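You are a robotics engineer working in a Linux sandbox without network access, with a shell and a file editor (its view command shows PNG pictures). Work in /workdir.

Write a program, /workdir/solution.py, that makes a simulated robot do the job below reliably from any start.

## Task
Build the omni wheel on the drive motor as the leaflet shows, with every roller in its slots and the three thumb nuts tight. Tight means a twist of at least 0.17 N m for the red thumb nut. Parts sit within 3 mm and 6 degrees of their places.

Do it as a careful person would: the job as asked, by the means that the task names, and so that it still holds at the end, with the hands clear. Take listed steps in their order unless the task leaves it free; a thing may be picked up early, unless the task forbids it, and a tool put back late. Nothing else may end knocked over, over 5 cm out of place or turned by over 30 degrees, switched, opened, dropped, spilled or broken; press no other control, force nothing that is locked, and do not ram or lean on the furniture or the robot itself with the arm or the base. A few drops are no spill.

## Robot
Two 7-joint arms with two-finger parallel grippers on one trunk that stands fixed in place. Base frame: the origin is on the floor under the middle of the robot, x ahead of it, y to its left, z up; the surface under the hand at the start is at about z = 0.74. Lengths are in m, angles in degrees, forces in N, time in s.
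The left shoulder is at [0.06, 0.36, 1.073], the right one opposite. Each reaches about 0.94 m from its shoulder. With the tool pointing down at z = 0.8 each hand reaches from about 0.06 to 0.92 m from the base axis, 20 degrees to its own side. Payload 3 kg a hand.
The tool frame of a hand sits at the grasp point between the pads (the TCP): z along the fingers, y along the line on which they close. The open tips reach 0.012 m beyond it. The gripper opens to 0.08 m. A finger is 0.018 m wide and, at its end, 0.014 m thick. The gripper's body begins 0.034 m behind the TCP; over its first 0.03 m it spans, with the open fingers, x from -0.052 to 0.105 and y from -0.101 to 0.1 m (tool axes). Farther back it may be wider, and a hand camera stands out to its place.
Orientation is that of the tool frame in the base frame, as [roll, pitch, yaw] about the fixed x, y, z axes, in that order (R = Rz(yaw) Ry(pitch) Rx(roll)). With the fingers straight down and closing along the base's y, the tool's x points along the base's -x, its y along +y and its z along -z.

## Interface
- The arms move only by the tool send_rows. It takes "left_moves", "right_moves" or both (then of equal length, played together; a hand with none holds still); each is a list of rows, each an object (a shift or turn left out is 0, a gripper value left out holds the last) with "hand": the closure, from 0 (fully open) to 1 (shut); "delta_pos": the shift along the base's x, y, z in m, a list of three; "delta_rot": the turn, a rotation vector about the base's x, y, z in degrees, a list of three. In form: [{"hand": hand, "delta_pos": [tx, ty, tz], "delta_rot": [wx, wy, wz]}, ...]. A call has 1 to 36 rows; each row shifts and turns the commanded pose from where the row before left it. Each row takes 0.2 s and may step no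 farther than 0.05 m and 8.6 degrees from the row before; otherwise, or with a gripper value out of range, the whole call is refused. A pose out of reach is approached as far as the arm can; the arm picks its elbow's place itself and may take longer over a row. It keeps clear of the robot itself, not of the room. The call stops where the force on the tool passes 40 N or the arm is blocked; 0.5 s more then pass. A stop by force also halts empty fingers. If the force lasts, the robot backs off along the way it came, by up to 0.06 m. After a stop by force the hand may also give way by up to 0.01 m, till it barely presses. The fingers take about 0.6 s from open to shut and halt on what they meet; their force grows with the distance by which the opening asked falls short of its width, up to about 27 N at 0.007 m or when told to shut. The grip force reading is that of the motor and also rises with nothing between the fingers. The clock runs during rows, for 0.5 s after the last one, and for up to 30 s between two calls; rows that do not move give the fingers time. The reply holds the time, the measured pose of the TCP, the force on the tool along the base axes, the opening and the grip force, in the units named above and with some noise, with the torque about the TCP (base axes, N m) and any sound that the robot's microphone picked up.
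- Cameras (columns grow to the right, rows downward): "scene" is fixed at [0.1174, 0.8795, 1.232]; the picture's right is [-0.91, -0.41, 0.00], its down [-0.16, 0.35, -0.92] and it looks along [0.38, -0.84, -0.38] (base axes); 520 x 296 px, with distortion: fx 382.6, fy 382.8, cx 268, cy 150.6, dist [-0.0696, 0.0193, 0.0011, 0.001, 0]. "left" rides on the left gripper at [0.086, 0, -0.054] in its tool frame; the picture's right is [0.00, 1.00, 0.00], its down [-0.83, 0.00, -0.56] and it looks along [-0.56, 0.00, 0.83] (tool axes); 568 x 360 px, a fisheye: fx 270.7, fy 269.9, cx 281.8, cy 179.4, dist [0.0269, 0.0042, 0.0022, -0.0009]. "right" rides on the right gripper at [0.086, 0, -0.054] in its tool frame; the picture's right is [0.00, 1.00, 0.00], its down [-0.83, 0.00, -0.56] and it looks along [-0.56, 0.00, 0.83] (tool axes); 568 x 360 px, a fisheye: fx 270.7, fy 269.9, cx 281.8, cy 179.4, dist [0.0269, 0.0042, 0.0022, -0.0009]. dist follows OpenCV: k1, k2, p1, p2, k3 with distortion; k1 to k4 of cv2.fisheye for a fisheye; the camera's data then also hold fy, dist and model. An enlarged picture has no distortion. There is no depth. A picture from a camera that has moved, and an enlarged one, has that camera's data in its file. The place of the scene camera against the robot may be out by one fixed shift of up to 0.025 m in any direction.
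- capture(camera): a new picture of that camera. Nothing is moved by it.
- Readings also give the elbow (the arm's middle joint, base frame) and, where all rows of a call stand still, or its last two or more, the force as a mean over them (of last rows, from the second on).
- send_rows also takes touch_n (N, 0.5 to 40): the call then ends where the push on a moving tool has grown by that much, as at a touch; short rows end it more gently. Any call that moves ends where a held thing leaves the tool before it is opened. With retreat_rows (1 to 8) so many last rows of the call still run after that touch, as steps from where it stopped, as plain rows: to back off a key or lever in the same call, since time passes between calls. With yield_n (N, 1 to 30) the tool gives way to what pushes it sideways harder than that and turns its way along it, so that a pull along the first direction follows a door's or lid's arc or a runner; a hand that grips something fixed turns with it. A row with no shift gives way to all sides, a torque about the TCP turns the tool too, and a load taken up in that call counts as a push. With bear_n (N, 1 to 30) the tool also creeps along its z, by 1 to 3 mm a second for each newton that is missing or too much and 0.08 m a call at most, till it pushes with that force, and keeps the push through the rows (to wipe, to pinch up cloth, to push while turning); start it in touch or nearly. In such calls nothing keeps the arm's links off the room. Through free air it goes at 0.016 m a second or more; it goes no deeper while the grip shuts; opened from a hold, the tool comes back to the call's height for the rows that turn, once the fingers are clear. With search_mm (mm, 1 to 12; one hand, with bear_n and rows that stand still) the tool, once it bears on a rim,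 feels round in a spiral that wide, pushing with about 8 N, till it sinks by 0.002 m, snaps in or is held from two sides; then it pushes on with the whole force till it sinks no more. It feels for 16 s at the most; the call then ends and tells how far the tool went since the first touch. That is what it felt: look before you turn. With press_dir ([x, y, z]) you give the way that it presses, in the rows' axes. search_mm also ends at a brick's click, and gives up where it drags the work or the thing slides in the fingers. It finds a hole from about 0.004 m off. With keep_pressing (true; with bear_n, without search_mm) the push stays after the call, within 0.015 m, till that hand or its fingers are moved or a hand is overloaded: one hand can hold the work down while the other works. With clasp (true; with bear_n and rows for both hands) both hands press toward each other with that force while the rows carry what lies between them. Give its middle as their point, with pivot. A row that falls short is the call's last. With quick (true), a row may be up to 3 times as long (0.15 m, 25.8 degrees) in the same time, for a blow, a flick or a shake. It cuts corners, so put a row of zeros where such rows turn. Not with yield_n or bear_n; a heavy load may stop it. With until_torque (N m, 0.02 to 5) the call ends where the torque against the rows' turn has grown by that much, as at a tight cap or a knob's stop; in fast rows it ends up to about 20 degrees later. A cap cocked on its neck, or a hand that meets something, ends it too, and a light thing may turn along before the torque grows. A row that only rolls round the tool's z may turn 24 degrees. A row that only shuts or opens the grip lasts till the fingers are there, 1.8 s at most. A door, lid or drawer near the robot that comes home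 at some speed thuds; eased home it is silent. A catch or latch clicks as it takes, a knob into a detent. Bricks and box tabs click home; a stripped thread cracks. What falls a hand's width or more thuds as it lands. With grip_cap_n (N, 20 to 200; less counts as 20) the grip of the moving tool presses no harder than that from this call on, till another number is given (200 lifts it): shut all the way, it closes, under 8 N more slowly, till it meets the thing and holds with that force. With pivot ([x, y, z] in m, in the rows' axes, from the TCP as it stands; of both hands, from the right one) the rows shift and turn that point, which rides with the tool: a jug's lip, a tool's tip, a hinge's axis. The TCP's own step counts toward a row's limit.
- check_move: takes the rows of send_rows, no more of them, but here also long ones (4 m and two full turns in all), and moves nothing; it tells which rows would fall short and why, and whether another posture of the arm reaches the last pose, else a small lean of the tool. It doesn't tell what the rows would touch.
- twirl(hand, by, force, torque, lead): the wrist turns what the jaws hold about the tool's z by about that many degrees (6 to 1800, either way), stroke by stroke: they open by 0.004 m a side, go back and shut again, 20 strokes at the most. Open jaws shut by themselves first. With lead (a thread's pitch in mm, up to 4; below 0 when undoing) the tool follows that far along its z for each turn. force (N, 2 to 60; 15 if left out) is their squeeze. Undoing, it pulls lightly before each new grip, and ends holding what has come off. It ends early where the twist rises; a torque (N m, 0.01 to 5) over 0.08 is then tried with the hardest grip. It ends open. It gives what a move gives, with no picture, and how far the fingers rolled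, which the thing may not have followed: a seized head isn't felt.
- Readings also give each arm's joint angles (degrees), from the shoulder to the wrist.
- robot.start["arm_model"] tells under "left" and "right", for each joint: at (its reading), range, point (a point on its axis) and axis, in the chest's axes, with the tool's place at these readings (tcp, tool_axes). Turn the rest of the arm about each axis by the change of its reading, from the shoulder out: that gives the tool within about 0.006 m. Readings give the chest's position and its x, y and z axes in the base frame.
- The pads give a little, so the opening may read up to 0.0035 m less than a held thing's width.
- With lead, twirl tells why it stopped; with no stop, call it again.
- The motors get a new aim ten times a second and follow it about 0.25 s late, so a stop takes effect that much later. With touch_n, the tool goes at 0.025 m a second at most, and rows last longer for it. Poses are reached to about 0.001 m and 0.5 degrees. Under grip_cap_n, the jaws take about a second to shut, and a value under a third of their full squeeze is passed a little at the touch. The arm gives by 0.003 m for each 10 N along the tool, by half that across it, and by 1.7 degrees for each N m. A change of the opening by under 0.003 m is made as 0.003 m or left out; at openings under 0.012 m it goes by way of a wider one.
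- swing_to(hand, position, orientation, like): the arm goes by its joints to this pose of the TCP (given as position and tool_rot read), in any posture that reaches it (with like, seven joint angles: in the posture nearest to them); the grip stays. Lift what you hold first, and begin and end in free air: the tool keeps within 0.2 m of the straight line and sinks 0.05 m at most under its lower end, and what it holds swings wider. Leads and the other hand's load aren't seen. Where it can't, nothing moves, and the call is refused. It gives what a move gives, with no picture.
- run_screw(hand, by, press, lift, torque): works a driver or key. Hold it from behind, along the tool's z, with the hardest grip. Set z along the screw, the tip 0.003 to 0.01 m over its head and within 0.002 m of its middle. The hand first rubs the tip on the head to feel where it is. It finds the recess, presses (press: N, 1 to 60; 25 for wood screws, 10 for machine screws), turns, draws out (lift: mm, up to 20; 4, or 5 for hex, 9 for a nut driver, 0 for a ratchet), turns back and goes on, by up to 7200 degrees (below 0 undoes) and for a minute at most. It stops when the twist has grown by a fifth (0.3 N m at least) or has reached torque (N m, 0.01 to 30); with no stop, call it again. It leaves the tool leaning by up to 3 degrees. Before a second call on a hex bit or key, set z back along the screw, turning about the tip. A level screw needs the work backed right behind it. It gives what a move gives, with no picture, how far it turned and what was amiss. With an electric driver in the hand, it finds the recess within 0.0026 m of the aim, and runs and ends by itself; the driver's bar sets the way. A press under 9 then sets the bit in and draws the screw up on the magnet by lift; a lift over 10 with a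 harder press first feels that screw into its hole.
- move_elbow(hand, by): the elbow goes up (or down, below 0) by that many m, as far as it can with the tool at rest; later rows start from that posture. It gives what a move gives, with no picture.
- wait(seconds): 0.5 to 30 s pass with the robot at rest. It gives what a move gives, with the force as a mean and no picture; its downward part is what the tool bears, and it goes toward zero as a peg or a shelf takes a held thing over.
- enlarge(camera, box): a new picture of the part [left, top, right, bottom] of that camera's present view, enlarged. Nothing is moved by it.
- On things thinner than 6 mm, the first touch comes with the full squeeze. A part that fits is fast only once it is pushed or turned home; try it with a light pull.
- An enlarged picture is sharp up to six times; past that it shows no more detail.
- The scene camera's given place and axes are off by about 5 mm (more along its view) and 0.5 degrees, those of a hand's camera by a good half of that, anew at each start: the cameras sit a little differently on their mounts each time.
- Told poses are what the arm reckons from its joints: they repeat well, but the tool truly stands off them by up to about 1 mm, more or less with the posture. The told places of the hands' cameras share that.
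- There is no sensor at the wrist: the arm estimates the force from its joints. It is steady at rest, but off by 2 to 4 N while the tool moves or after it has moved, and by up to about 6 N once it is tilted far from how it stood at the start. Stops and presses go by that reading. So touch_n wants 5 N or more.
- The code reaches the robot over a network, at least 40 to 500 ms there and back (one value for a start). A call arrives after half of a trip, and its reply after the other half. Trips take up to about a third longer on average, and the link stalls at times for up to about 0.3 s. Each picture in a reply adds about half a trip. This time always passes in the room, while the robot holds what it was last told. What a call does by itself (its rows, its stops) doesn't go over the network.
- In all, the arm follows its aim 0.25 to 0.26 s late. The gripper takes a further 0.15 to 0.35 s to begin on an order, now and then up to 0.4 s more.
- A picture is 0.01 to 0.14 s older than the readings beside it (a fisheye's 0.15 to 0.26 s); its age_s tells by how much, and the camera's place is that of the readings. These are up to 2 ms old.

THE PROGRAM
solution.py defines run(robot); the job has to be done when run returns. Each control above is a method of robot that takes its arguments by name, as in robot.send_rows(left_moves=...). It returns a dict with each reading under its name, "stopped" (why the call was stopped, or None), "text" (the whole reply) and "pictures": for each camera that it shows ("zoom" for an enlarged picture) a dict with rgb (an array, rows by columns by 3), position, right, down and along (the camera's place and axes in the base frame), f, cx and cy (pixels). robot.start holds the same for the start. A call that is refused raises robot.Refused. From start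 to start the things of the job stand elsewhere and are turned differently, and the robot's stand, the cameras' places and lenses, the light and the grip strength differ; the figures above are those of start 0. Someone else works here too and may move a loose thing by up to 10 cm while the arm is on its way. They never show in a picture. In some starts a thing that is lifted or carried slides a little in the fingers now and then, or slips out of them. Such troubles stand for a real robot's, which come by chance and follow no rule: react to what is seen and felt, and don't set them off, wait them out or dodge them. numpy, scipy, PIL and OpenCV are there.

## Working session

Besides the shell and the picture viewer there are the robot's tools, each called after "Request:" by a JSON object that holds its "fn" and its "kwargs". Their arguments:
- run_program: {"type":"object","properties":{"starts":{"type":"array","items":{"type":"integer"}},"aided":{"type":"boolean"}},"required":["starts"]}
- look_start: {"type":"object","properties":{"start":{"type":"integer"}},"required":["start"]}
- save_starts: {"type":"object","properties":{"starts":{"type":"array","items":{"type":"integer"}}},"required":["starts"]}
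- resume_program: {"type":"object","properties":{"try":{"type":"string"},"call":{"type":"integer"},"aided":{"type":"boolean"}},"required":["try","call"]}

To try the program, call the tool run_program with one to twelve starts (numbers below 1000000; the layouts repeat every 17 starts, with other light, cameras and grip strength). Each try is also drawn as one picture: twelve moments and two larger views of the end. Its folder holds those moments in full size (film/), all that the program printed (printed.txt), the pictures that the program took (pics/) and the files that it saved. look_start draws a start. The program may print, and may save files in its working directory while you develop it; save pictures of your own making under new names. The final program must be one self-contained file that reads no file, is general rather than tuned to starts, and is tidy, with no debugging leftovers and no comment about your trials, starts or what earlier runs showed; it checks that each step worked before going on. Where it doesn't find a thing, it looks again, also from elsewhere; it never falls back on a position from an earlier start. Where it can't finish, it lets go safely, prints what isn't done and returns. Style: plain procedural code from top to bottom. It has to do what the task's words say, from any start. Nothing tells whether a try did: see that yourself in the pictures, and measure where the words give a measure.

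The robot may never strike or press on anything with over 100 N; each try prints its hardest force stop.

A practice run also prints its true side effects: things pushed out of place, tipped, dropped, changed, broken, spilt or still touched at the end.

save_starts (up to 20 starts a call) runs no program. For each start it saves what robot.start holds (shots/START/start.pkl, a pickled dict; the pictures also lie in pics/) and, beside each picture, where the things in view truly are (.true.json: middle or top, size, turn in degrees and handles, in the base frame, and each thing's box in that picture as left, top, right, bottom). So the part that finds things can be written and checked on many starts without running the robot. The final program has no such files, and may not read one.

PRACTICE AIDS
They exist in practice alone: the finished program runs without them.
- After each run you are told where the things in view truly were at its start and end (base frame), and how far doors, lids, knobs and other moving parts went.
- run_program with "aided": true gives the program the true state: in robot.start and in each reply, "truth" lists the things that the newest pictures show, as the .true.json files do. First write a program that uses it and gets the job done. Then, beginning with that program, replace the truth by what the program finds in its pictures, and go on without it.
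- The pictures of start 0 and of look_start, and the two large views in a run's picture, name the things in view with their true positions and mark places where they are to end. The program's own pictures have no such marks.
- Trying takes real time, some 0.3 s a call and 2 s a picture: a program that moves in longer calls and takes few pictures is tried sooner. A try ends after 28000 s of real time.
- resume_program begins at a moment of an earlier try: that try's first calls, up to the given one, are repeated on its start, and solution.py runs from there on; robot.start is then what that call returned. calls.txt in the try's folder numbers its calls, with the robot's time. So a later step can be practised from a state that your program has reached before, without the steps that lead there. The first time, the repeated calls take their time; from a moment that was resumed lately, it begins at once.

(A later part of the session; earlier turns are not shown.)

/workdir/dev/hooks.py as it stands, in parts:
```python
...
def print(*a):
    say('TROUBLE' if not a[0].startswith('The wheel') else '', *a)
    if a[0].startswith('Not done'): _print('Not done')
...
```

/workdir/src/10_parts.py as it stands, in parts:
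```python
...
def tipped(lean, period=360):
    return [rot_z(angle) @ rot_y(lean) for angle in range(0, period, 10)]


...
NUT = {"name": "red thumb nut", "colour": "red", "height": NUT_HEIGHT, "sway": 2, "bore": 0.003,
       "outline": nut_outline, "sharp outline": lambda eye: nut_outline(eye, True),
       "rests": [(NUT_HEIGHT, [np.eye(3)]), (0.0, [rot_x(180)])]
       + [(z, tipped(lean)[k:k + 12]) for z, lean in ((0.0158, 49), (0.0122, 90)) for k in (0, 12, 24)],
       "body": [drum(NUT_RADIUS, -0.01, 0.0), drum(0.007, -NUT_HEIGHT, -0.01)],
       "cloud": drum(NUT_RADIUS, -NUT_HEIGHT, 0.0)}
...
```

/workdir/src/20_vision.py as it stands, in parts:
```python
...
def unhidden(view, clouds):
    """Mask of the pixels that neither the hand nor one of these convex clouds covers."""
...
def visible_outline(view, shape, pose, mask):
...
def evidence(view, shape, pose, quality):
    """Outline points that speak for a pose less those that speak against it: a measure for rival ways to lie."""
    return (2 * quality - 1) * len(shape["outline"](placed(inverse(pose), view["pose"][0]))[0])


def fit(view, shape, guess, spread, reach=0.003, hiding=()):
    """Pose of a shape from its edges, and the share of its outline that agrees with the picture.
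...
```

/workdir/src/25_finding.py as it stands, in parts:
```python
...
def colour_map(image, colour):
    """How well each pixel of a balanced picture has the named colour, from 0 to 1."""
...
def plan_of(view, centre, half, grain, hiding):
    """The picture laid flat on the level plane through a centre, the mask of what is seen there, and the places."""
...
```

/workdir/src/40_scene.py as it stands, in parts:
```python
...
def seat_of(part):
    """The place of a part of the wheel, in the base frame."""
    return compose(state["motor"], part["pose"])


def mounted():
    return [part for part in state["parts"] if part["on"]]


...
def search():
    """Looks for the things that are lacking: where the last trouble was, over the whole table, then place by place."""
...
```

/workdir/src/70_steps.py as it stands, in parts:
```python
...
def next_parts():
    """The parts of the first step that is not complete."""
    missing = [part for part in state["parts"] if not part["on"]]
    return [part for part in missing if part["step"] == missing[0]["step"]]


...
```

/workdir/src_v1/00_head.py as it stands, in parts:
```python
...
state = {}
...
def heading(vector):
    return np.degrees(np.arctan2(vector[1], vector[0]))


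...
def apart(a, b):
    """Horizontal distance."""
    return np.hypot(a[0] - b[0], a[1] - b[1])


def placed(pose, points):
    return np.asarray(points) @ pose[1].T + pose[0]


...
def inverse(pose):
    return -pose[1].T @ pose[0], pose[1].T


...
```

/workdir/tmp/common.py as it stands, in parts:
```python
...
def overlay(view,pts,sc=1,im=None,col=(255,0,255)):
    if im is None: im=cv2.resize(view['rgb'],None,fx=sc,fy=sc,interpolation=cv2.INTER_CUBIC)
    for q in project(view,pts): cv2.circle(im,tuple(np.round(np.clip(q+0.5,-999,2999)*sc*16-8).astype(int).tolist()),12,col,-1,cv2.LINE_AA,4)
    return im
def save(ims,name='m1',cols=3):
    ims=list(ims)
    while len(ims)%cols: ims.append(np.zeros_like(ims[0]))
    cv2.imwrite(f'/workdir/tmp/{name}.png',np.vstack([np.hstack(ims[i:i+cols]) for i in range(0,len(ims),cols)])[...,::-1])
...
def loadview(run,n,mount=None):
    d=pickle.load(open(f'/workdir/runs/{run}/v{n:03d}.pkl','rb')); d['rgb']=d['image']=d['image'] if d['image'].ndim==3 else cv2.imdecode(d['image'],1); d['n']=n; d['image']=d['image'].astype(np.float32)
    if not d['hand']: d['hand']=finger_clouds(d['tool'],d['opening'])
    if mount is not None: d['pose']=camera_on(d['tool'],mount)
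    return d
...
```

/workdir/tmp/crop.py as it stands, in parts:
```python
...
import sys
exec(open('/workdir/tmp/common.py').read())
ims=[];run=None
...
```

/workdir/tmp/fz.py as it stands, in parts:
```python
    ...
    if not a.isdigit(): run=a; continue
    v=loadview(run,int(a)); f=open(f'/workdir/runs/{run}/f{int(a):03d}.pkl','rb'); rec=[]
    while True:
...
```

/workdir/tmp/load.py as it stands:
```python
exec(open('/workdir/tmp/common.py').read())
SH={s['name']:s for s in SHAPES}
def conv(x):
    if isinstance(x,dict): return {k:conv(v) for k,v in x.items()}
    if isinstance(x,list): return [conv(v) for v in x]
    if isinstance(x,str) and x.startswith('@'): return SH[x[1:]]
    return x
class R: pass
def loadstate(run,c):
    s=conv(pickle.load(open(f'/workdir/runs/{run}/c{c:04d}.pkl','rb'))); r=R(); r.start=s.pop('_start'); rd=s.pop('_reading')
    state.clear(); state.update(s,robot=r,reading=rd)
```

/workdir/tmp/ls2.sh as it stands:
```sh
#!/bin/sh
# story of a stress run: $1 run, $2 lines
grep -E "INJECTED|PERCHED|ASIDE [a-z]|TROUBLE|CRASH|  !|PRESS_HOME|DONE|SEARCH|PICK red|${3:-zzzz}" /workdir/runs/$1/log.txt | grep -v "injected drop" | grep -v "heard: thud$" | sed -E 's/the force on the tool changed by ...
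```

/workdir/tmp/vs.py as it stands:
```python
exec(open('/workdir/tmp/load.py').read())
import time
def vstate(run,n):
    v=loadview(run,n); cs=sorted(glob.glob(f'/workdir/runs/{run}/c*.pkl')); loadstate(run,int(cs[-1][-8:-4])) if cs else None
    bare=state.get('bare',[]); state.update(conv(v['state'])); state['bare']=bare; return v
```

View /workdir/tmp/m1.png

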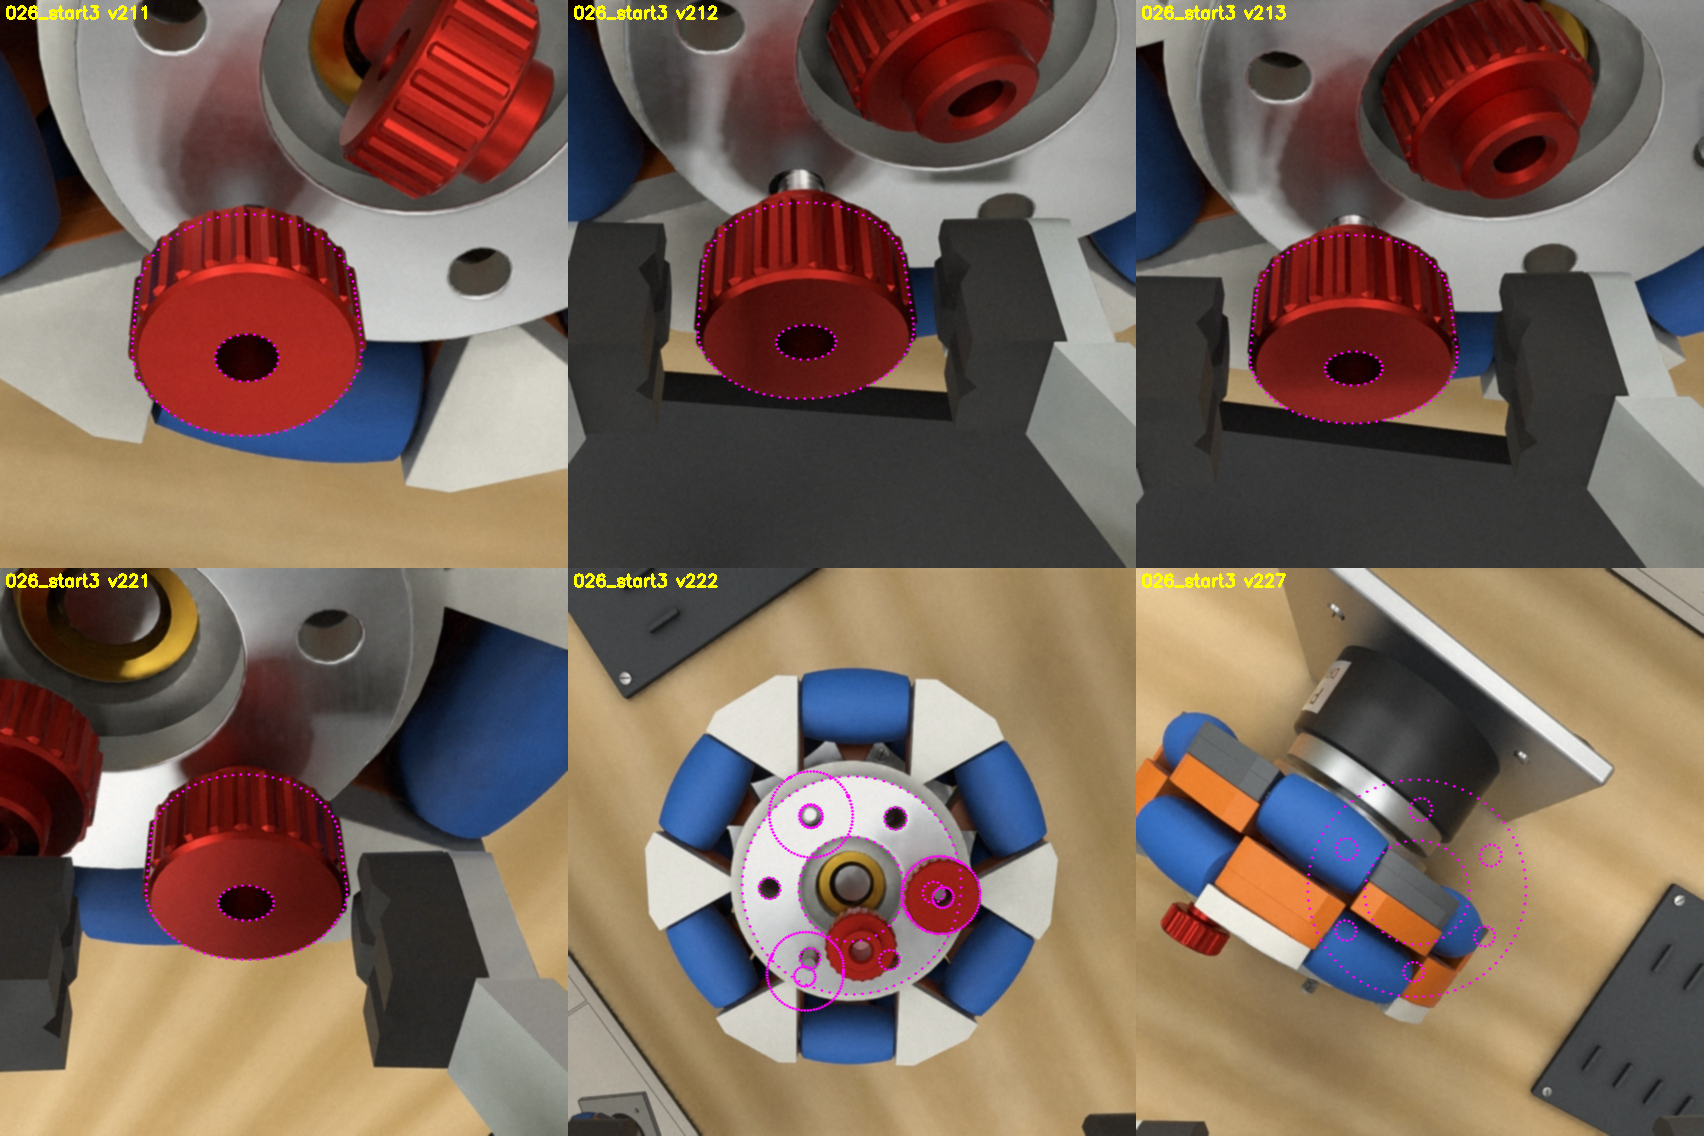

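```bash
cd /workdir && for s in 6 7 9 10 12; do echo "== $s"; tmp/ls2.sh 026_start$s 400 | grep -v SEARCH | awk '{k=$0; sub(/^c[0-9]+ /,"",k); if (k==p) n++; else {if(n)print "   x" n; n=0; print}; p=k}' | head -30; done
```

```text
== 6
c69 INJECTED brass bush at [537.7 -18.8 953.8] d 0
c73 PERCHED brass bush [614.1 113.8 781.8] lean 90
c73 PICK-ASIDE brass bush right cost 6.12 [614.1 113.8 781.8] d 153 lean 22
c77 T: the brass bush is not where it was
c82 PICK-ASIDE orange left cost 2.64 [554.8 182.9 768. ] d 202 lean 0
c109 PICK-ASIDE brass bush left cost 6.14 [626. 127.4 752.4] d 171 lean 22
c184 INJECTED grey at [521.9 123.9 897.6] d 143
c283 T: the roller is not seen in its place
c332 INJECTED roller at [543.4 -86.2 925.2] d 67
c611 PICK-ASIDE roller right cost 1.95 [409.4 -50.4 752.5] d 132 lean 10
c615 T: there is no room to grip the roller that way
c616 PICK-ASIDE roller right cost 2.52 [408.7 -53.5 753.8] d 133 lean 18
c624 T: the fingers met something over the roller
c629 PICK-ASIDE roller right cost 2.06 [408.8 -53.4 752.5] d 133 lean 32
c633 T: there is no room to grip the roller that way
c634 PICK-ASIDE roller left cost 2.68 [408.8 -53.8 753.2] d 133 lean 9
c739 T: the fingers met something over the clamp ring
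c776 PICK nut left cost 2.07 [328. 33.8 756. ] d 216 lean 0
c793 INJECTED nut at [508.6 -41.8 915.6] d 37
c798 PICK nut right cost 2.81 [ 423.9 -457.2 756.7] d 453 lean 0
c917 PICK-ASIDE nut right cost 4.78 [ 329.1 -316. 741.8] d 362 lean 50
c921 T: the nut lies the other way up
c922 PICK nut right cost 2.89 [ 329.4 -314.9 754.9] d 361 lean 25
c940 INJECTED nut at [ 509.6 -188.4 903.3] d 171
c1037 PICK nut right cost 1.72 [384.1 -65.1 756. ] d 159 lean 0
c1043 T: the nut lies the other way up
c1044 PICK-ASIDE nut right cost 4.46 [379.9 -62.6 744.4] d 163 lean 51
c1056 T: swing_to was refused: it found no way there; nothing moved
c1067 T: the nut is not where it was
c1164 PICK nut right cost 4.13 [ 362.4 -142.3 752.2] d 214 lean 6
== 7
c93 T: the grey is not where it was
c119 INJECTED grey at [460. 101.3 950.7] d 135
c299 T: there is no room to grip the roller that way
c476 PICK-ASIDE roller right cost 1.96 [ 544.6 -187.4 752.5] d 166 lean 0
c530 PICK-ASIDE roller right cost 2.39 [625.6 -40.8 752.5] d 133 lean 32
c616 T: the white is not seen in its place
c620 PRESS_HOME
c655 INJECTED clamp ring at [496.4 -28.2 921.4] d 3
c660 PERCHED clamp ring [462.6 -89.5 860.8] lean 1
c688 PICK nut left cost 1.68 [ 625.9 -115.4 758.3] d 158 lean 0
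c845 PICK nut left cost 2.06 [ 420.2 -190.6 761. ] d 177 lean 0
c863 INJECTED nut at [510.5 -60.7 918.8] d 36
c899 PICK nut right cost 2.61 [ 362.7 -429. 756.7] d 420 lean 15
c1040 T: no nut was found that a hand can take
   x19
c1209 TROUBLE Not done: nut
== 9
c82 PICK-ASIDE roller right cost 1.70 [416.9 -16.7 752.5] d 151 lean 0
c103 PICK-ASIDE roller right cost 1.55 [551.1 -21.5 752.5] d 79 lean 8
c176 INJECTED roller at [511.7 32.8 924. ] d 45
c525 T: no roller was found that a hand can take
   x19
c694 TROUBLE Not done: roller, white, clamp ring, nut, red thumb nut, red thumb nut
== 10
c103 INJECTED grey at [426.1 224.8 935.6] d 201
c130 INJECTED grey at [462.2 216.2 968.7] d 180
c159 INJECTED grey at [462.9 130.9 988.5] d 101
c163 PERCHED grey [455.8 160.4 771.7] lean 15
c183 T: the left arm has no clear way
c407 ! send_rows stopped in row 4 (right hand): the held thing left the tool; the commanded pose is now the measured one | 
c407 T: the orange slipped out of the fingers
c699 PICK nut left cost 2.35 [ 347.3 -106.3 757.6] d 219 lean 0
c717 INJECTED nut at [458.1 -19.4 902.4] d 79
c722 PICK nut right cost 2.62 [ 656.8 -207.3 757.7] d 289 lean 0
c862 PICK nut right cost 2.06 [430.3 -44.5 756. ] d 116 lean 24
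c879 INJECTED nut at [458.1 -30.9 941.7] d 87
c965 PICK nut left cost 2.74 [ 346.8 -235. 759.4] d 319 lean 0
c984 INJECTED nut at [ 419.7 -162. 890.6] d 221
c989 PICK nut left cost 2.45 [ 388.3 -193.8 756. ] d 263 lean 0
c1125 T: no nut was found that a hand can take
   x19
c1294 TROUBLE Not done: nut
== 12
c76 PICK-ASIDE clamp ring left cost 3.02 [272.4 162.7 747. ] d 158 lean 15
c102 PICK-ASIDE roller right cost 2.74 [304.4 13.9 752.5] d 145 lean 8
c317 T: the roller is not where it was
c350 T: the right arm was stopped on its way: stopped (right hand): the held thing left the tool; the commanded pose is now the me
c536 PICK-ASIDE roller right cost 3.20 [342.5 12.7 752.5] d 116 lean 21
c590 PICK-ASIDE nut left cost 2.48 [593.5 152.9 758.7] d 181 lean 0
c621 T: no roller was found that a hand can take
   x18
c782 TROUBLE Not done: roller, white, clamp ring, nut, red thumb nut, red thumb nut
```

```bash
cd /workdir && for s in 14 39 47 34; do echo "== $s"; tmp/ls2.sh 026_start$s 400 | grep -v SEARCH | awk '{k=$0; sub(/^c[0-9]+ /,"",k); if (k==p) n++; else {if(n)print "   x" n; n=0; print}; p=k}' | head -26; done
```

```text
== 14
c68 INJECTED brass bush at [469.5 77.8 953. ] d 2
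c72 PICK-ASIDE orange left cost 2.54 [546.6 259.4 768. ] d 199 lean 0
c101 T: no brass bush was found that a hand can take
   x4
c149 T: a brass bush is not in its place
c154 T: no brass bush was found that a hand can take
   x7
c219 PICK-ASIDE brass bush right cost 6.91 [465.3 195. 752.4] d 118 lean 22
c241 PICK-ASIDE brass bush right cost 6.59 [468.3 198.8 752.2] d 122 lean 22
c281 T: a brass bush is not in its place
c301 INJECTED brass bush at [497.8 -72. 945.3] d 151
c306 PICK-ASIDE brass bush right cost 5.59 [590.9 -8.2 752.4] d 148 lean 22
c419 INJECTED roller at [ 591.5 -264.8 904. ] d 363
c792 T: the grip on the roller closed to 0.0 mm
c895 PICK nut left cost 1.72 [336.1 -3.9 758.4] d 155 lean 0
c914 INJECTED nut at [456.5 102.6 922.5] d 29
c919 PERCHED nut [431.7 75. 876.8] lean 0
c919 PICK nut left cost 0.59 [431.7 75. 876.8] d 37 lean 0
c1055 PICK nut left cost 1.91 [600.9 -87.2 760.2] d 211 lean 0
c1074 INJECTED nut at [494.8 64.3 921.8] d 29
c1170 PICK nut right cost 2.03 [ 632.7 -138.1 756.1] d 270 lean 0
c1402 T: no nut was found that a hand can take
   x19
c3381 TROUBLE Not done: nut
== 39
c82 PICK-ASIDE roller left cost 2.31 [341.7 25.2 752.5] d 86 lean 0
c167 INJECTED roller at [502.8 213.9 896.3] d 177
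c270 ! send_rows | heard: thud, thud
c271 ! wait | heard: thud, thud
c273 INJECTED roller at [464.8 -62.7 916.6] d 127
   x1
c566 T: the orange is not where it was
c750 INJECTED roller at [324.8 -9.6 896.8] d 118
c904 PICK-ASIDE roller right cost 2.01 [442.8 -75.8 753.1] d 133 lean 32
c1081 T: no roller was found that a hand can take
   x19
c3028 TROUBLE Not done: roller, white, clamp ring, nut, red thumb nut, red thumb nut
== 47
c50 PICK-ASIDE brass bush left cost 5.28 [218.1 452.1 784.8] d 358 lean 42
c102 PICK-ASIDE roller left cost 2.64 [268.3 204.4 752.5] d 166 lean 33
c351 T: the orange is not where it was
c379 INJECTED orange at [525. 302.3 980.1] d 168
c417 T: the orange does not go down
   x1
c458 T: a roller is not in its place
c736 T: the white is not seen in its place
c740 PRESS_HOME
c786 PICK nut left cost 2.23 [ 560.5 -240.3 757.6] d 425 lean 0
c923 PICK nut left cost 2.45 [300.3 -55. 757.9] d 253 lean 0
c940 INJECTED nut at [446.2 158.1 919. ] d 19
c945 PICK nut left cost 1.77 [438.6 -5. 758.7] d 168 lean 0
c964 INJECTED nut at [452.4 178.7 922.5] d 29
c969 PERCHED nut [456. 148.6 876.8] lean 0
c969 PICK nut left cost 0.58 [456. 148.6 876.8] d 31 lean 0
c988 INJECTED nut at [454.2 162. 937.6] d 26
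c993 PERCHED nut [456. 160.7 876.8] lean 0
c993 PICK nut left cost 0.74 [456. 160.7 876.8] d 28 lean 0
c1012 INJECTED nut at [452.4 178.7 922.5] d 29
c1040 PERCHED nut [466.9 127.2 876.6] lean 49
c1040 PICK nut right cost 1.37 [466.9 127.2 876.6] d 53 lean 35
c1044 T: the nut is not where it was
c1074 PERCHED nut [467. 127.4 876.6] lean 49
c1074 PICK nut right cost 1.46 [467. 127.4 876.6] d 53 lean 25
c1078 T: the nut is not where it was
== 34
c274 INJECTED roller at [ 557.1 -188. 909.6] d 195
c329 INJECTED orange at [470.2 -40.6 933.6] d 55
c426 T: no orange was found that a hand can take
   x8
c1286 PERCHED nut [ 280.2 -123.9 763.5] lean 0
c1344 T: no orange was found that a hand can take
   x8
c2204 PERCHED nut [ 280.3 -123.8 763.3] lean 0
c2262 T: no orange was found that a hand can take
c2275 TROUBLE Not done: orange, roller, blue roller, blue roller, blue roller, blue roller, blue roller, white star plate, clamp r
```

```bash
cd /workdir && cat > tmp/last.py <<'EOF'
exec(open('/workdir/tmp/vs.py').read())
np.set_printoptions(precision=0,suppress=True)
for s in sys.argv[2:]:
    run=f'{sys.argv[1]}_start{s}'; cs=sorted(glob.glob(f'/workdir/runs/{run}/c*.pkl')); c=int(cs[-1][-8:-4]); loadstate(run,c)
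    print(run,c,'views',len(glob.glob(f'/workdir/runs/{run}/v*.pkl')),'motor',state['motor'][0]*1000,'leaflet',state['leaflet'][0]*1000,'%.0f'%heading(state['leaflet'][1][:,0]))
    for t in state['things']:
        if t['shape'] is next_parts()[0]['shape']:
            print('   ',t['shape']['name'],t['pose'][0]*1000,'d %.0f'%(1000*apart(t['pose'][0],state['motor'][0])),'to leaflet %.0f'%(-1000*placed(inverse(state['leaflet']),t['pose'][0])[0]),'lean %.0f axis %.0f'%(np.degrees(np.arccos(t['pose'][1][2,2])),heading(t['pose'][1][:,2])))
EOF
python3 tmp/last.py 026 6 7 9 10 12 14 47 34; grep -h -B0 -E "left the tool" runs/0{19,20,23,26}_*/log.txt | grep "  !" | awk '{print $4,$5,$6,$7,$8}' | sort | uniq -c
```

```text
026_start6 3326 views 667 motor [537. -20. 740.] leaflet [733.  71. 740.] 2
026_start7 1202 views 214 motor [494. -31. 740.] leaflet [715. -91. 740.] -4
    red thumb nut [ 491. -125.  754.] d 94 to leaflet 221 lean 90 axis -107
026_start9 687 views 135 motor [550.  57. 740.] leaflet [664.  88. 740.] 2
    blue roller [656. -75. 752.] d 169 to leaflet 13 lean 90 axis 66
026_start10 1287 views 222 motor [508.  41. 740.] leaflet [638.  56. 740.] 2
    red thumb nut [468.  17. 758.] d 46 to leaflet 171 lean 0 axis 160
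026_start12 775 views 146 motor [419. 103. 740.] leaflet [627.  83. 740.] 0
    blue roller [524. 144. 752.] d 113 to leaflet 103 lean 90 axis 4
026_start14 3372 views 665 motor [469.  76. 740.] leaflet [682.  74. 740.] 0
026_start47 2430 views 488 motor [430. 163. 740.] leaflet [596. 152. 740.] 0
026_start34 2262 views 481 motor [416. -53. 740.] leaflet [703. -19. 740.] 2
      2 send_rows stopped in row 3
      9 send_rows stopped in row 4
      1 send_rows stopped in row 9
      1 swing_to stopped (left hand): the
      4 swing_to stopped (right hand): the
```

```bash
cd /workdir && cat > tmp/thumb.py <<'EOF'
# thumb.py size cols run n ... : raw views, small
import sys
exec(open('/workdir/tmp/common.py').read())
size,cols=int(sys.argv[1]),int(sys.argv[2]); ims=[]
for a in sys.argv[3:]:
    if not a.isdigit(): run=a; continue
    im=cv2.resize(loadview(run,int(a))['rgb'],(size,size),interpolation=cv2.INTER_AREA); cv2.putText(im,f'{run[4:]} v{a}',(5,18),0,0.55,(255,255,0),2); ims.append(im)
save(ims,'m1',cols)
EOF
for s in 6 14 47; do grep -A6 "INJECTED red" runs/026_start$s/log.txt | grep -E "INJECTED|note" | cut -c1-90 | tail -22; done; grep -A3 "INJECTED orange" runs/026_start34/log.txt | cut -c1-100; python3 tmp/thumb.py 420 4 026_start7 213 026_start9 134 026_start10 221 026_start12 145
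```

```text
1143.8 c793 INJECTED red thumb nut at [508.6 -41.8 915.6] d 37 opening 0.0
1149.5 c798 note v140 lacking [] loose 3
1364.3 c940 INJECTED red thumb nut at [ 509.6 -188.4  903.3] d 171 opening 0.0
1369.5 c945 note v161 lacking [('red', 1)] loose 1
1381.2 c952 note v162 lacking [('red', 1)] loose 1
1391.8 c959 note v163 lacking [('red', 1)] loose 1
1396.2 c963 note v164 lacking [('red', 1)] loose 1
1359.4 c914 INJECTED red thumb nut at [456.5 102.6 922.5] d 29 opening 0.0
1364.5 c919 note v163 lacking [('red', 1)] loose 2
1572.9 c1074 INJECTED red thumb nut at [494.8  64.3 921.8] d 29 opening 0.0
1578.3 c1079 note v185 lacking [('red', 1)] loose 1
1584.6 c1083 note v186 lacking [('red', 1)] loose 1
1596.0 c1090 note v187 lacking [('red', 1)] loose 1
1600.4 c1094 note v188 lacking [('red', 1)] loose 1
1508.1 c940 INJECTED red thumb nut at [446.2 158.1 919. ] d 19 opening 0.0
1514.2 c945 note v157 lacking [] loose 2
1548.6 c964 INJECTED red thumb nut at [452.4 178.7 922.5] d 29 opening 0.0
1555.2 c969 note v160 lacking [('red', 1)] loose 1
1587.2 c988 INJECTED red thumb nut at [454.2 162.  937.6] d 26 opening 0.0
1593.0 c993 note v163 lacking [('red', 1)] loose 1
1629.0 c1012 INJECTED red thumb nut at [452.4 178.7 922.5] d 29 opening 0.0
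1635.1 c1017 note v166 lacking [('red', 1)] loose 1
1642.3 c1021 note v167 lacking [('red', 1)] loose 1
1655.8 c1028 note v168 lacking [('red', 1)] loose 1
1662.5 c1032 note v169 lacking [('red', 1)] loose 1
1987.4 c1219 INJECTED red thumb nut at [468.1 143.3 923.6] d 45 opening 0.0
1993.2 c1224 note v209 lacking [('red', 1)] loose 1
2008.8 c1231 note v210 lacking [('red', 1)] loose 1
2023.2 c1238 note v211 lacking [('red', 2)] loose 0
2028.6 c1242 note v212 lacking [('red', 2)] loose 0
 540.4 c329 INJECTED orange star plate at [470.2 -40.6 933.6] d 55 opening 0.0
 540.4 c329 TROUBLE Trying again: injected drop
 541.7 c330 SEARCH
 546.5 c334 note v59 lacking [('orange', 1), ('red', 1)] loose 10
```

View /workdir/tmp/m1.png

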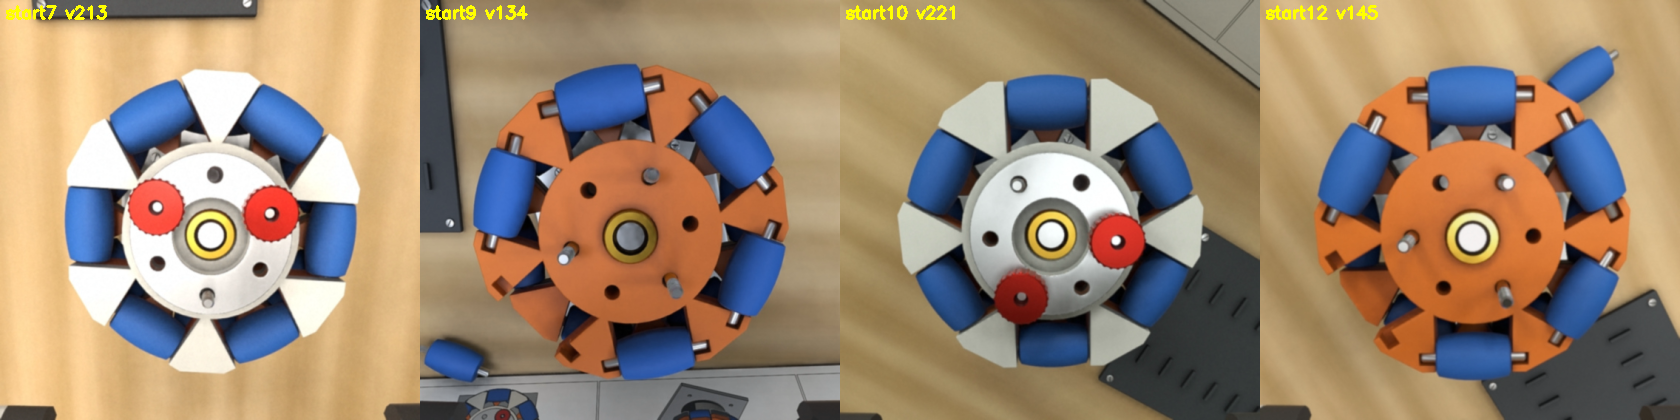

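```bash
cd /workdir && python3 tmp/thumb.py 420 4 026_start6 140 161 026_start14 185 186 026_start47 166 209 026_start34 59 026_start10 129; grep -A12 "INJECTED red" runs/026_start10/log.txt | grep -E "INJECTED|note" | cut -c1-90 | head -8;  tmp/ls2.sh 026_start6 400 | grep -v SEARCH | sed -n '31,44p'
```

```text
1058.9 c717 INJECTED red thumb nut at [458.1 -19.4 902.4] d 79 opening 0.0
1065.0 c722 note v119 lacking [] loose 3
1307.3 c879 INJECTED red thumb nut at [458.1 -30.9 941.7] d 87 opening 0.0
1314.3 c884 note v141 lacking [('red', 1)] loose 1
1325.9 c891 note v142 lacking [('red', 1)] loose 1
1337.9 c898 note v143 lacking [('red', 1)] loose 1
1342.6 c902 note v144 lacking [('red', 1)] loose 1
1348.9 c906 note v145 lacking [('red', 1)] loose 1
c1402 T: no nut was found that a hand can take
c1504 T: no nut was found that a hand can take
c1604 T: no nut was found that a hand can take
c1706 T: no nut was found that a hand can take
c1806 T: no nut was found that a hand can take
c1908 T: no nut was found that a hand can take
c2010 T: no nut was found that a hand can take
c2112 T: no nut was found that a hand can take
c2214 T: no nut was found that a hand can take
c2314 T: no nut was found that a hand can take
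c2416 T: no nut was found that a hand can take
c2518 T: no nut was found that a hand can take
c2618 T: no nut was found that a hand can take
c2720 T: no nut was found that a hand can take
```

View /workdir/tmp/m1.png

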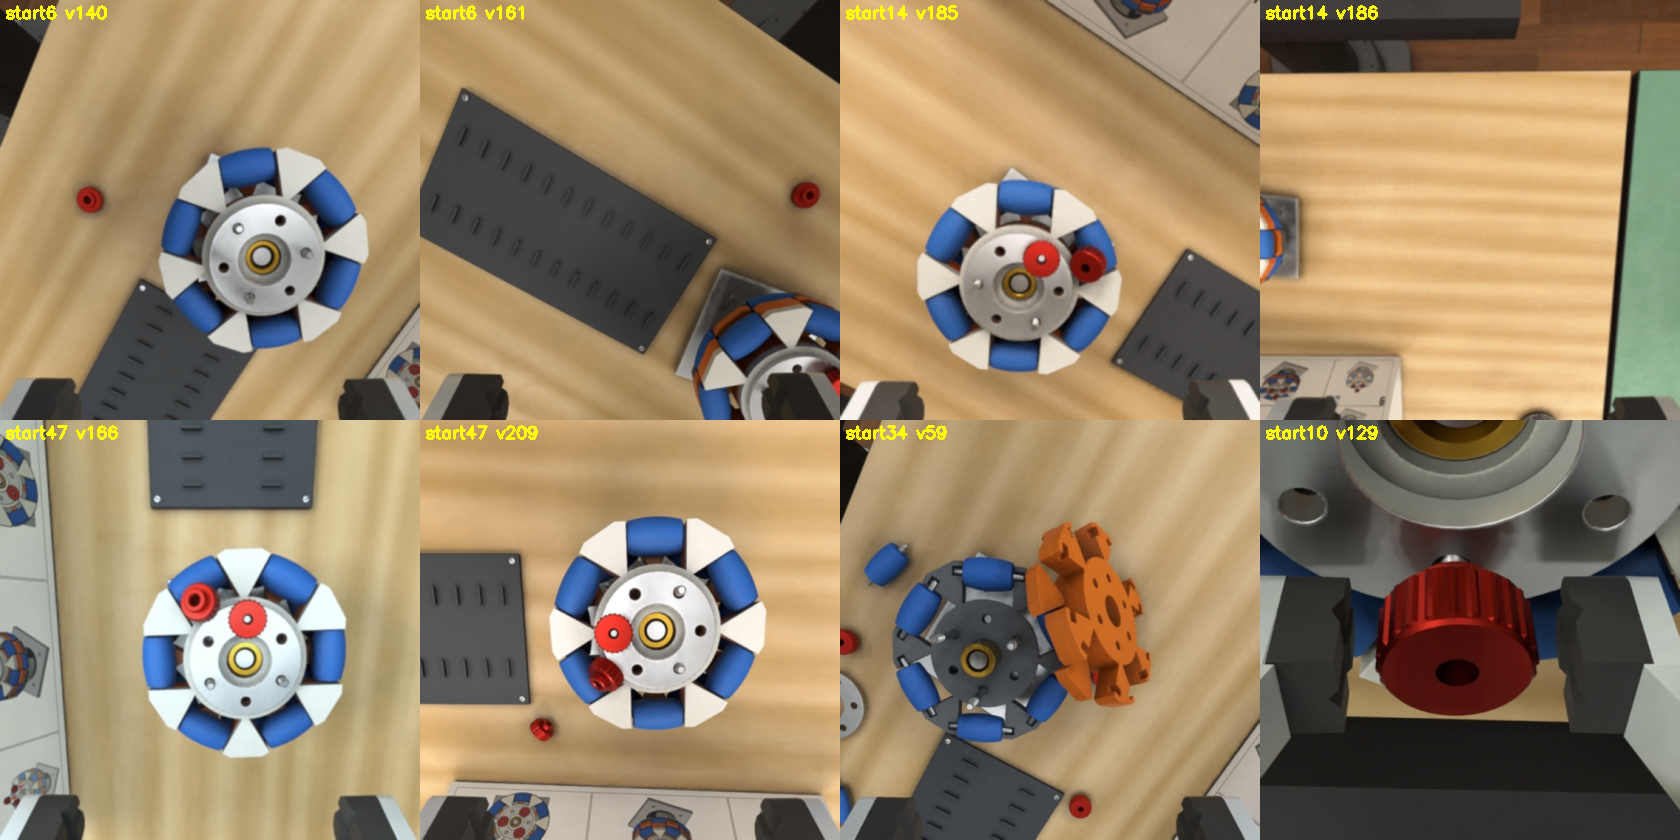

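```bash
cd /workdir && cat > tmp/slips.py <<'EOF'
exec(open('/workdir/tmp/vs.py').read())
import re
np.set_printoptions(precision=0,suppress=True)
for d in sorted(glob.glob('/workdir/runs/0[12]*_start*')):
    if int(d.split('/')[-1][:3])<19: continue
    try: L=open(d+'/log.txt').read().split('\n')
    except: continue
    pick=None
    for l in L:
        if ' PICK' in l: pick=l
        if '  ! ' in l and 'left the tool' in l:
            c=int(l.split()[1][1:]); cs=[int(f[-8:-4]) for f in sorted(glob.glob(d+'/c*.pkl'))]; nx=[x for x in cs if x>=c]
            if not nx: continue
            loadstate(d.split('/')[-1],nx[0]); at=state['trouble at']
            if at is None: continue
            o=np.array([float(x) for x in re.search(r'\[(.*?)\]',pick).group(1).split()])
            print(d.split('/')[-1],c,' '.join(pick.split()[2:5])[:22],l.split()[3],'travelled %.0f'%np.hypot(*(at*1000-o)[:2]),'up %.0f'%(at[2]*1000-o[2]),'from motor %.0f'%(1000*apart(at,state['motor'][0])),'origin d %.0f'%(1000*apart(o/1000,state['motor'][0])))
EOF
python3 tmp/slips.py
```

```text
019_start20 576 PICK white star send_rows travelled 34 up 124 from motor 455 origin d 446
020_start23 322 PICK orange star send_rows travelled 36 up 120 from motor 231 origin d 203
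020_start23 368 PICK blue roller send_rows travelled 23 up 107 from motor 258 origin d 238
020_start25 855 PICK clamp ring send_rows travelled 5 up 18 from motor 188 origin d 192
023_start34 570 PICK clamp ring swing_to travelled 198 up 175 from motor 3 origin d 196
023_start43 114 PICK-ASIDE blue roller swing_to travelled 421 up 117 from motor 494 origin d 77
023_start43 287 PICK blue roller swing_to travelled 245 up 168 from motor 89 origin d 326
023_start50 148 PICK blue roller send_rows travelled 3 up 108 from motor 145 origin d 145
023_start50 883 PICK red thumb swing_to travelled 112 up 121 from motor 289 origin d 375
026_start1 154 PICK blue roller send_rows travelled 16 up 118 from motor 156 origin d 145
026_start1 338 PICK orange star send_rows travelled 35 up 101 from motor 222 origin d 197
026_start1 361 PICK orange star send_rows travelled 33 up 119 from motor 191 origin d 198
026_start1 526 PICK blue roller send_rows travelled 3 up 135 from motor 369 origin d 368
026_start10 407 PICK orange star send_rows travelled 33 up 116 from motor 194 origin d 196
026_start12 350 PICK blue roller swing_to travelled 250 up 159 from motor 134 origin d 379
026_start3 524 PICK blue roller send_rows travelled 62 up 117 from motor 424 origin d 449
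026_start3 1193 PICK red thumb send_rows travelled 297 up 129 from motor 27 origin d 272
```

```bash
cd /workdir && cp -r src src_v2 && cat tmp/ed.py tmp/ov.py; for s in 1 16 47 6; do grep -B1 -E "TROUBLE.*(nut is not where|other way up)" runs/026_start$s/log.txt | grep fit | awk -v s=$s '{printf "%s:%s:%s ", s, $4, $8}'; echo; done; grep -A12 "c813 SEARCH" runs/026_start3/log.txt | grep note | cut -c1-50 | tr '\n' ' '
```

```text
def sub(fn,a,b,cnt=1):
    s=open('/workdir/src/'+fn).read(); assert s.count(a)==cnt,(fn,a,s.count(a)); open('/workdir/src/'+fn,'w').write(s.replace(a,b))
import os; os.chdir('/workdir/src')
# usage: ov.py run n ... : views with the known things overlaid after take_note + note_perched
exec(open('/workdir/tmp/vs.py').read())
ims=[];run=None
for a in sys.argv[1:]:
    if not a.isdigit(): run=a; continue
    v=vstate(run,int(a)); im=v['rgb'].copy(); old=list(state['things']); t0=time.time()
    take_note(v); k=len(state['things']); note_perched(v)
    for i,th in enumerate(state['things']):
        if any(th is o for o in old): continue
        p=th['pose']; pts=th['shape']['outline'](placed(inverse(p),v['pose'][0]))[0]
        overlay(v,placed(p,pts),im=im,col=(0,255,0) if i>=k else (255,0,255))
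        if i>=k or (is_flat(th["shape"]) and lean_of(p[1][:,2])>3): print(run,a,th['shape']['name'],(p[0]*1000).round(),'lean %.0f'%np.degrees(np.arccos(p[1][2,2])))
    print(run,a,'lacking',[s['colour'] for s in SHAPES if lacking(s)],'%.1fs'%(time.time()-t0))
    cv2.putText(im,f'{run} v{a}',(5,18),0,0.55,(255,255,0),2); ims.append(cv2.resize(im,(440,440),interpolation=cv2.INTER_AREA))
save(ims,'m1',min(4,len(ims)))
1:v175:q=0.49 1:v182:q=0.31 1:v189:q=0.42 1:v197:q=0.36 
16:v172:q=0.38 16:v174:q=0.35 
47:v172:q=0.43 47:v179:q=0.45 47:v181:q=0.48 47:v183:q=0.42 47:v185:q=0.51 47:v222:q=0.54 47:v224:q=0.54 47:v282:q=0.36 47:v318:q=0.45 47:v320:q=0.50 47:v400:q=0.30 
6:v158:q=0.85 6:v182:q=0.83 6:v186:q=0.58 
1070.5 c817 note v139 lacking [('red', 1)] loose 2 1082.5 c824 note v140 lacking [('red', 1)] loose 2 1093.7 c831 note v141 lacking [('red', 1)] loose 2 1099.0 c835 note v142 lacking [('red', 1)] loose 2 1103.4 c839 note v143 lacking [('red', 1)] loose 2 1108.3 c843 note v144 lacking [('red', 1)] loose 2 1113.7 c847 note v145 lacking [('red', 1)] loose 2 1118.9 c851 note v146 lacking [('red', 1)] loose 2 1122.6 c855 note v147 lacking [('red', 1)] loose 2 1127.9 c859 note v148 lacking [('red', 1)] loose 2 1132.3 c863 note v149 lacking [('red', 1)] loose 2 1136.8 c867 note v150 lacking [('red', 1)] loose 2 
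```

```bash
cd /workdir && cat > tmp/tb.py <<'EOF'
exec(open('/workdir/tmp/vs.py').read())
np.set_printoptions(precision=1,suppress=True)
def find_tumbled(view, middle, hiding):
    frames = [frame for lean in range(15, 180, 30) for frame in tipped(lean)[::4]]
    fits = [fit(view, NUT, (middle + 0.005 * frame[:, 2], frame), (0.004, 0.006, 15, 8), 0.004, hiding) for frame in frames]
    return sorted(fits, key=lambda r: -evidence(view, NUT, *r))
def blob(view, middle, hiding):
    image, seen, places = plan_of(view, middle, 0.03, 0.001, hiding)
    t = colour_map(image, 'red') * seen
    n, lab, st, ce = cv2.connectedComponentsWithStats((t > 0.5).astype(np.uint8))
    if n < 2: return middle
    l, tp, w, h, a = st[1 + st[1:, 4].argmax()]
    return places[tp + h // 2, l + w // 2]
ims=[]
for a in sys.argv[1:]:
    if not a.isdigit(): run=a; continue
    v=vstate(run,int(a)); im=v['rgb'].copy(); t0=time.time()
    name,g,p,q=pickle.load(open(f'/workdir/runs/{run}/f{int(a):03d}.pkl','rb'))
    hid=[placed(seat_of(x),NUT['cloud']) for x in mounted() if x['shape'] is NUT]
    r=find_tumbled(v,blob(v,placed(g,[0,0,-0.005]),hid),hid)
    print(run,a,'was %.2f'%q,' | '.join('q%.2f %s l%.0f a%.0f'%(q,placed(p,[0,0,-0.005])*1000,np.degrees(np.arccos(p[1][2,2])),heading(p[1][:,2])) for p,q in r[:3:2]),'%.1fs'%(time.time()-t0))
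    p=r[0][0]; overlay(v,placed(p,visible_outline(v,NUT,p,unhidden(v,hid))[0]),im=im,col=(0,255,0))
    cv2.putText(im,f'{run} v{a}',(5,18),0,0.55,(255,255,0),2); ims.append(cv2.resize(im,(330,330),interpolation=cv2.INTER_AREA))
save(ims,'m1',5)
EOF
python3 tmp/tb.py 026_start1 175 182 189 197 026_start16 172 174 026_start47 172 179 183 222 282 318 400 026_start6 158 186
```

```text
026_start1 175 was 0.57 q0.74 [663.6 150.7 868.9] l51 a19 | q0.65 [664.4 150.5 871.8] l49 a17 4.4s
026_start1 182 was 0.32 q0.60 [647.8 151.5 877.8] l19 a-14 | q0.57 [650.6 151.1 871.4] l76 a92 4.4s
026_start1 189 was 0.46 q0.63 [651.7 150.5 875.4] l11 a35 | q0.61 [656.4 152.3 871.6] l70 a126 4.3s
026_start1 197 was 0.43 q0.74 [621.7 178.  878.2] l104 a170 | q0.58 [621.3 175.8 873.4] l157 a142 4.5s
026_start16 172 was 0.56 q0.69 [520.2 -72.8 862.1] l167 a49 | q0.68 [520.4 -71.  861. ] l39 a-117 5.8s
026_start16 174 was 0.42 q0.81 [520.2 -74.8 863. ] l179 a165 | q0.62 [521.1 -76.  867. ] l6 a70 5.4s
026_start47 172 was 0.37 q0.82 [464.1 124.5 864. ] l156 a156 | q0.67 [476.2 127.3 871.9] l24 a-38 4.7s
026_start47 179 was 0.44 q0.78 [460.3 123.9 867.3] l158 a152 | q0.65 [461.2 124.5 870.2] l24 a-44 4.3s
026_start47 183 was 0.46 q0.78 [459.1 123.5 865.2] l159 a148 | q0.77 [459.2 123.5 865.1] l159 a148 4.8s
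026_start47 222 was 0.39 q0.65 [464.9 122.7 874. ] l29 a-22 | q0.63 [464.9 122.8 873.9] l28 a-24 4.6s
026_start47 282 was 0.29 q0.63 [458.9 127.9 861.3] l128 a136 | q0.57 [459.1 127.2 876.2] l36 a137 6.5s
026_start47 318 was 0.40 q0.84 [461.3 127.9 862.2] l126 a138 | q0.60 [468.1 129.6 877.1] l37 a-23 7.0s
026_start47 400 was 0.30 q0.61 [451.6 134.4 874.1] l9 a-46 | q0.59 [451.6 134.  873.8] l9 a-23 4.8s
026_start6 158 was 0.45 q0.82 [ 327.3 -312.6  751.5] l44 a-47 | q0.75 [ 327.3 -312.7  751.8] l45 a-47 6.1s
026_start6 186 was 0.58 q0.73 [ 366.2 -145.7  753. ] l92 a158 | q0.60 [ 367.4 -146.4  754. ] l92 a-23 7.6s
```

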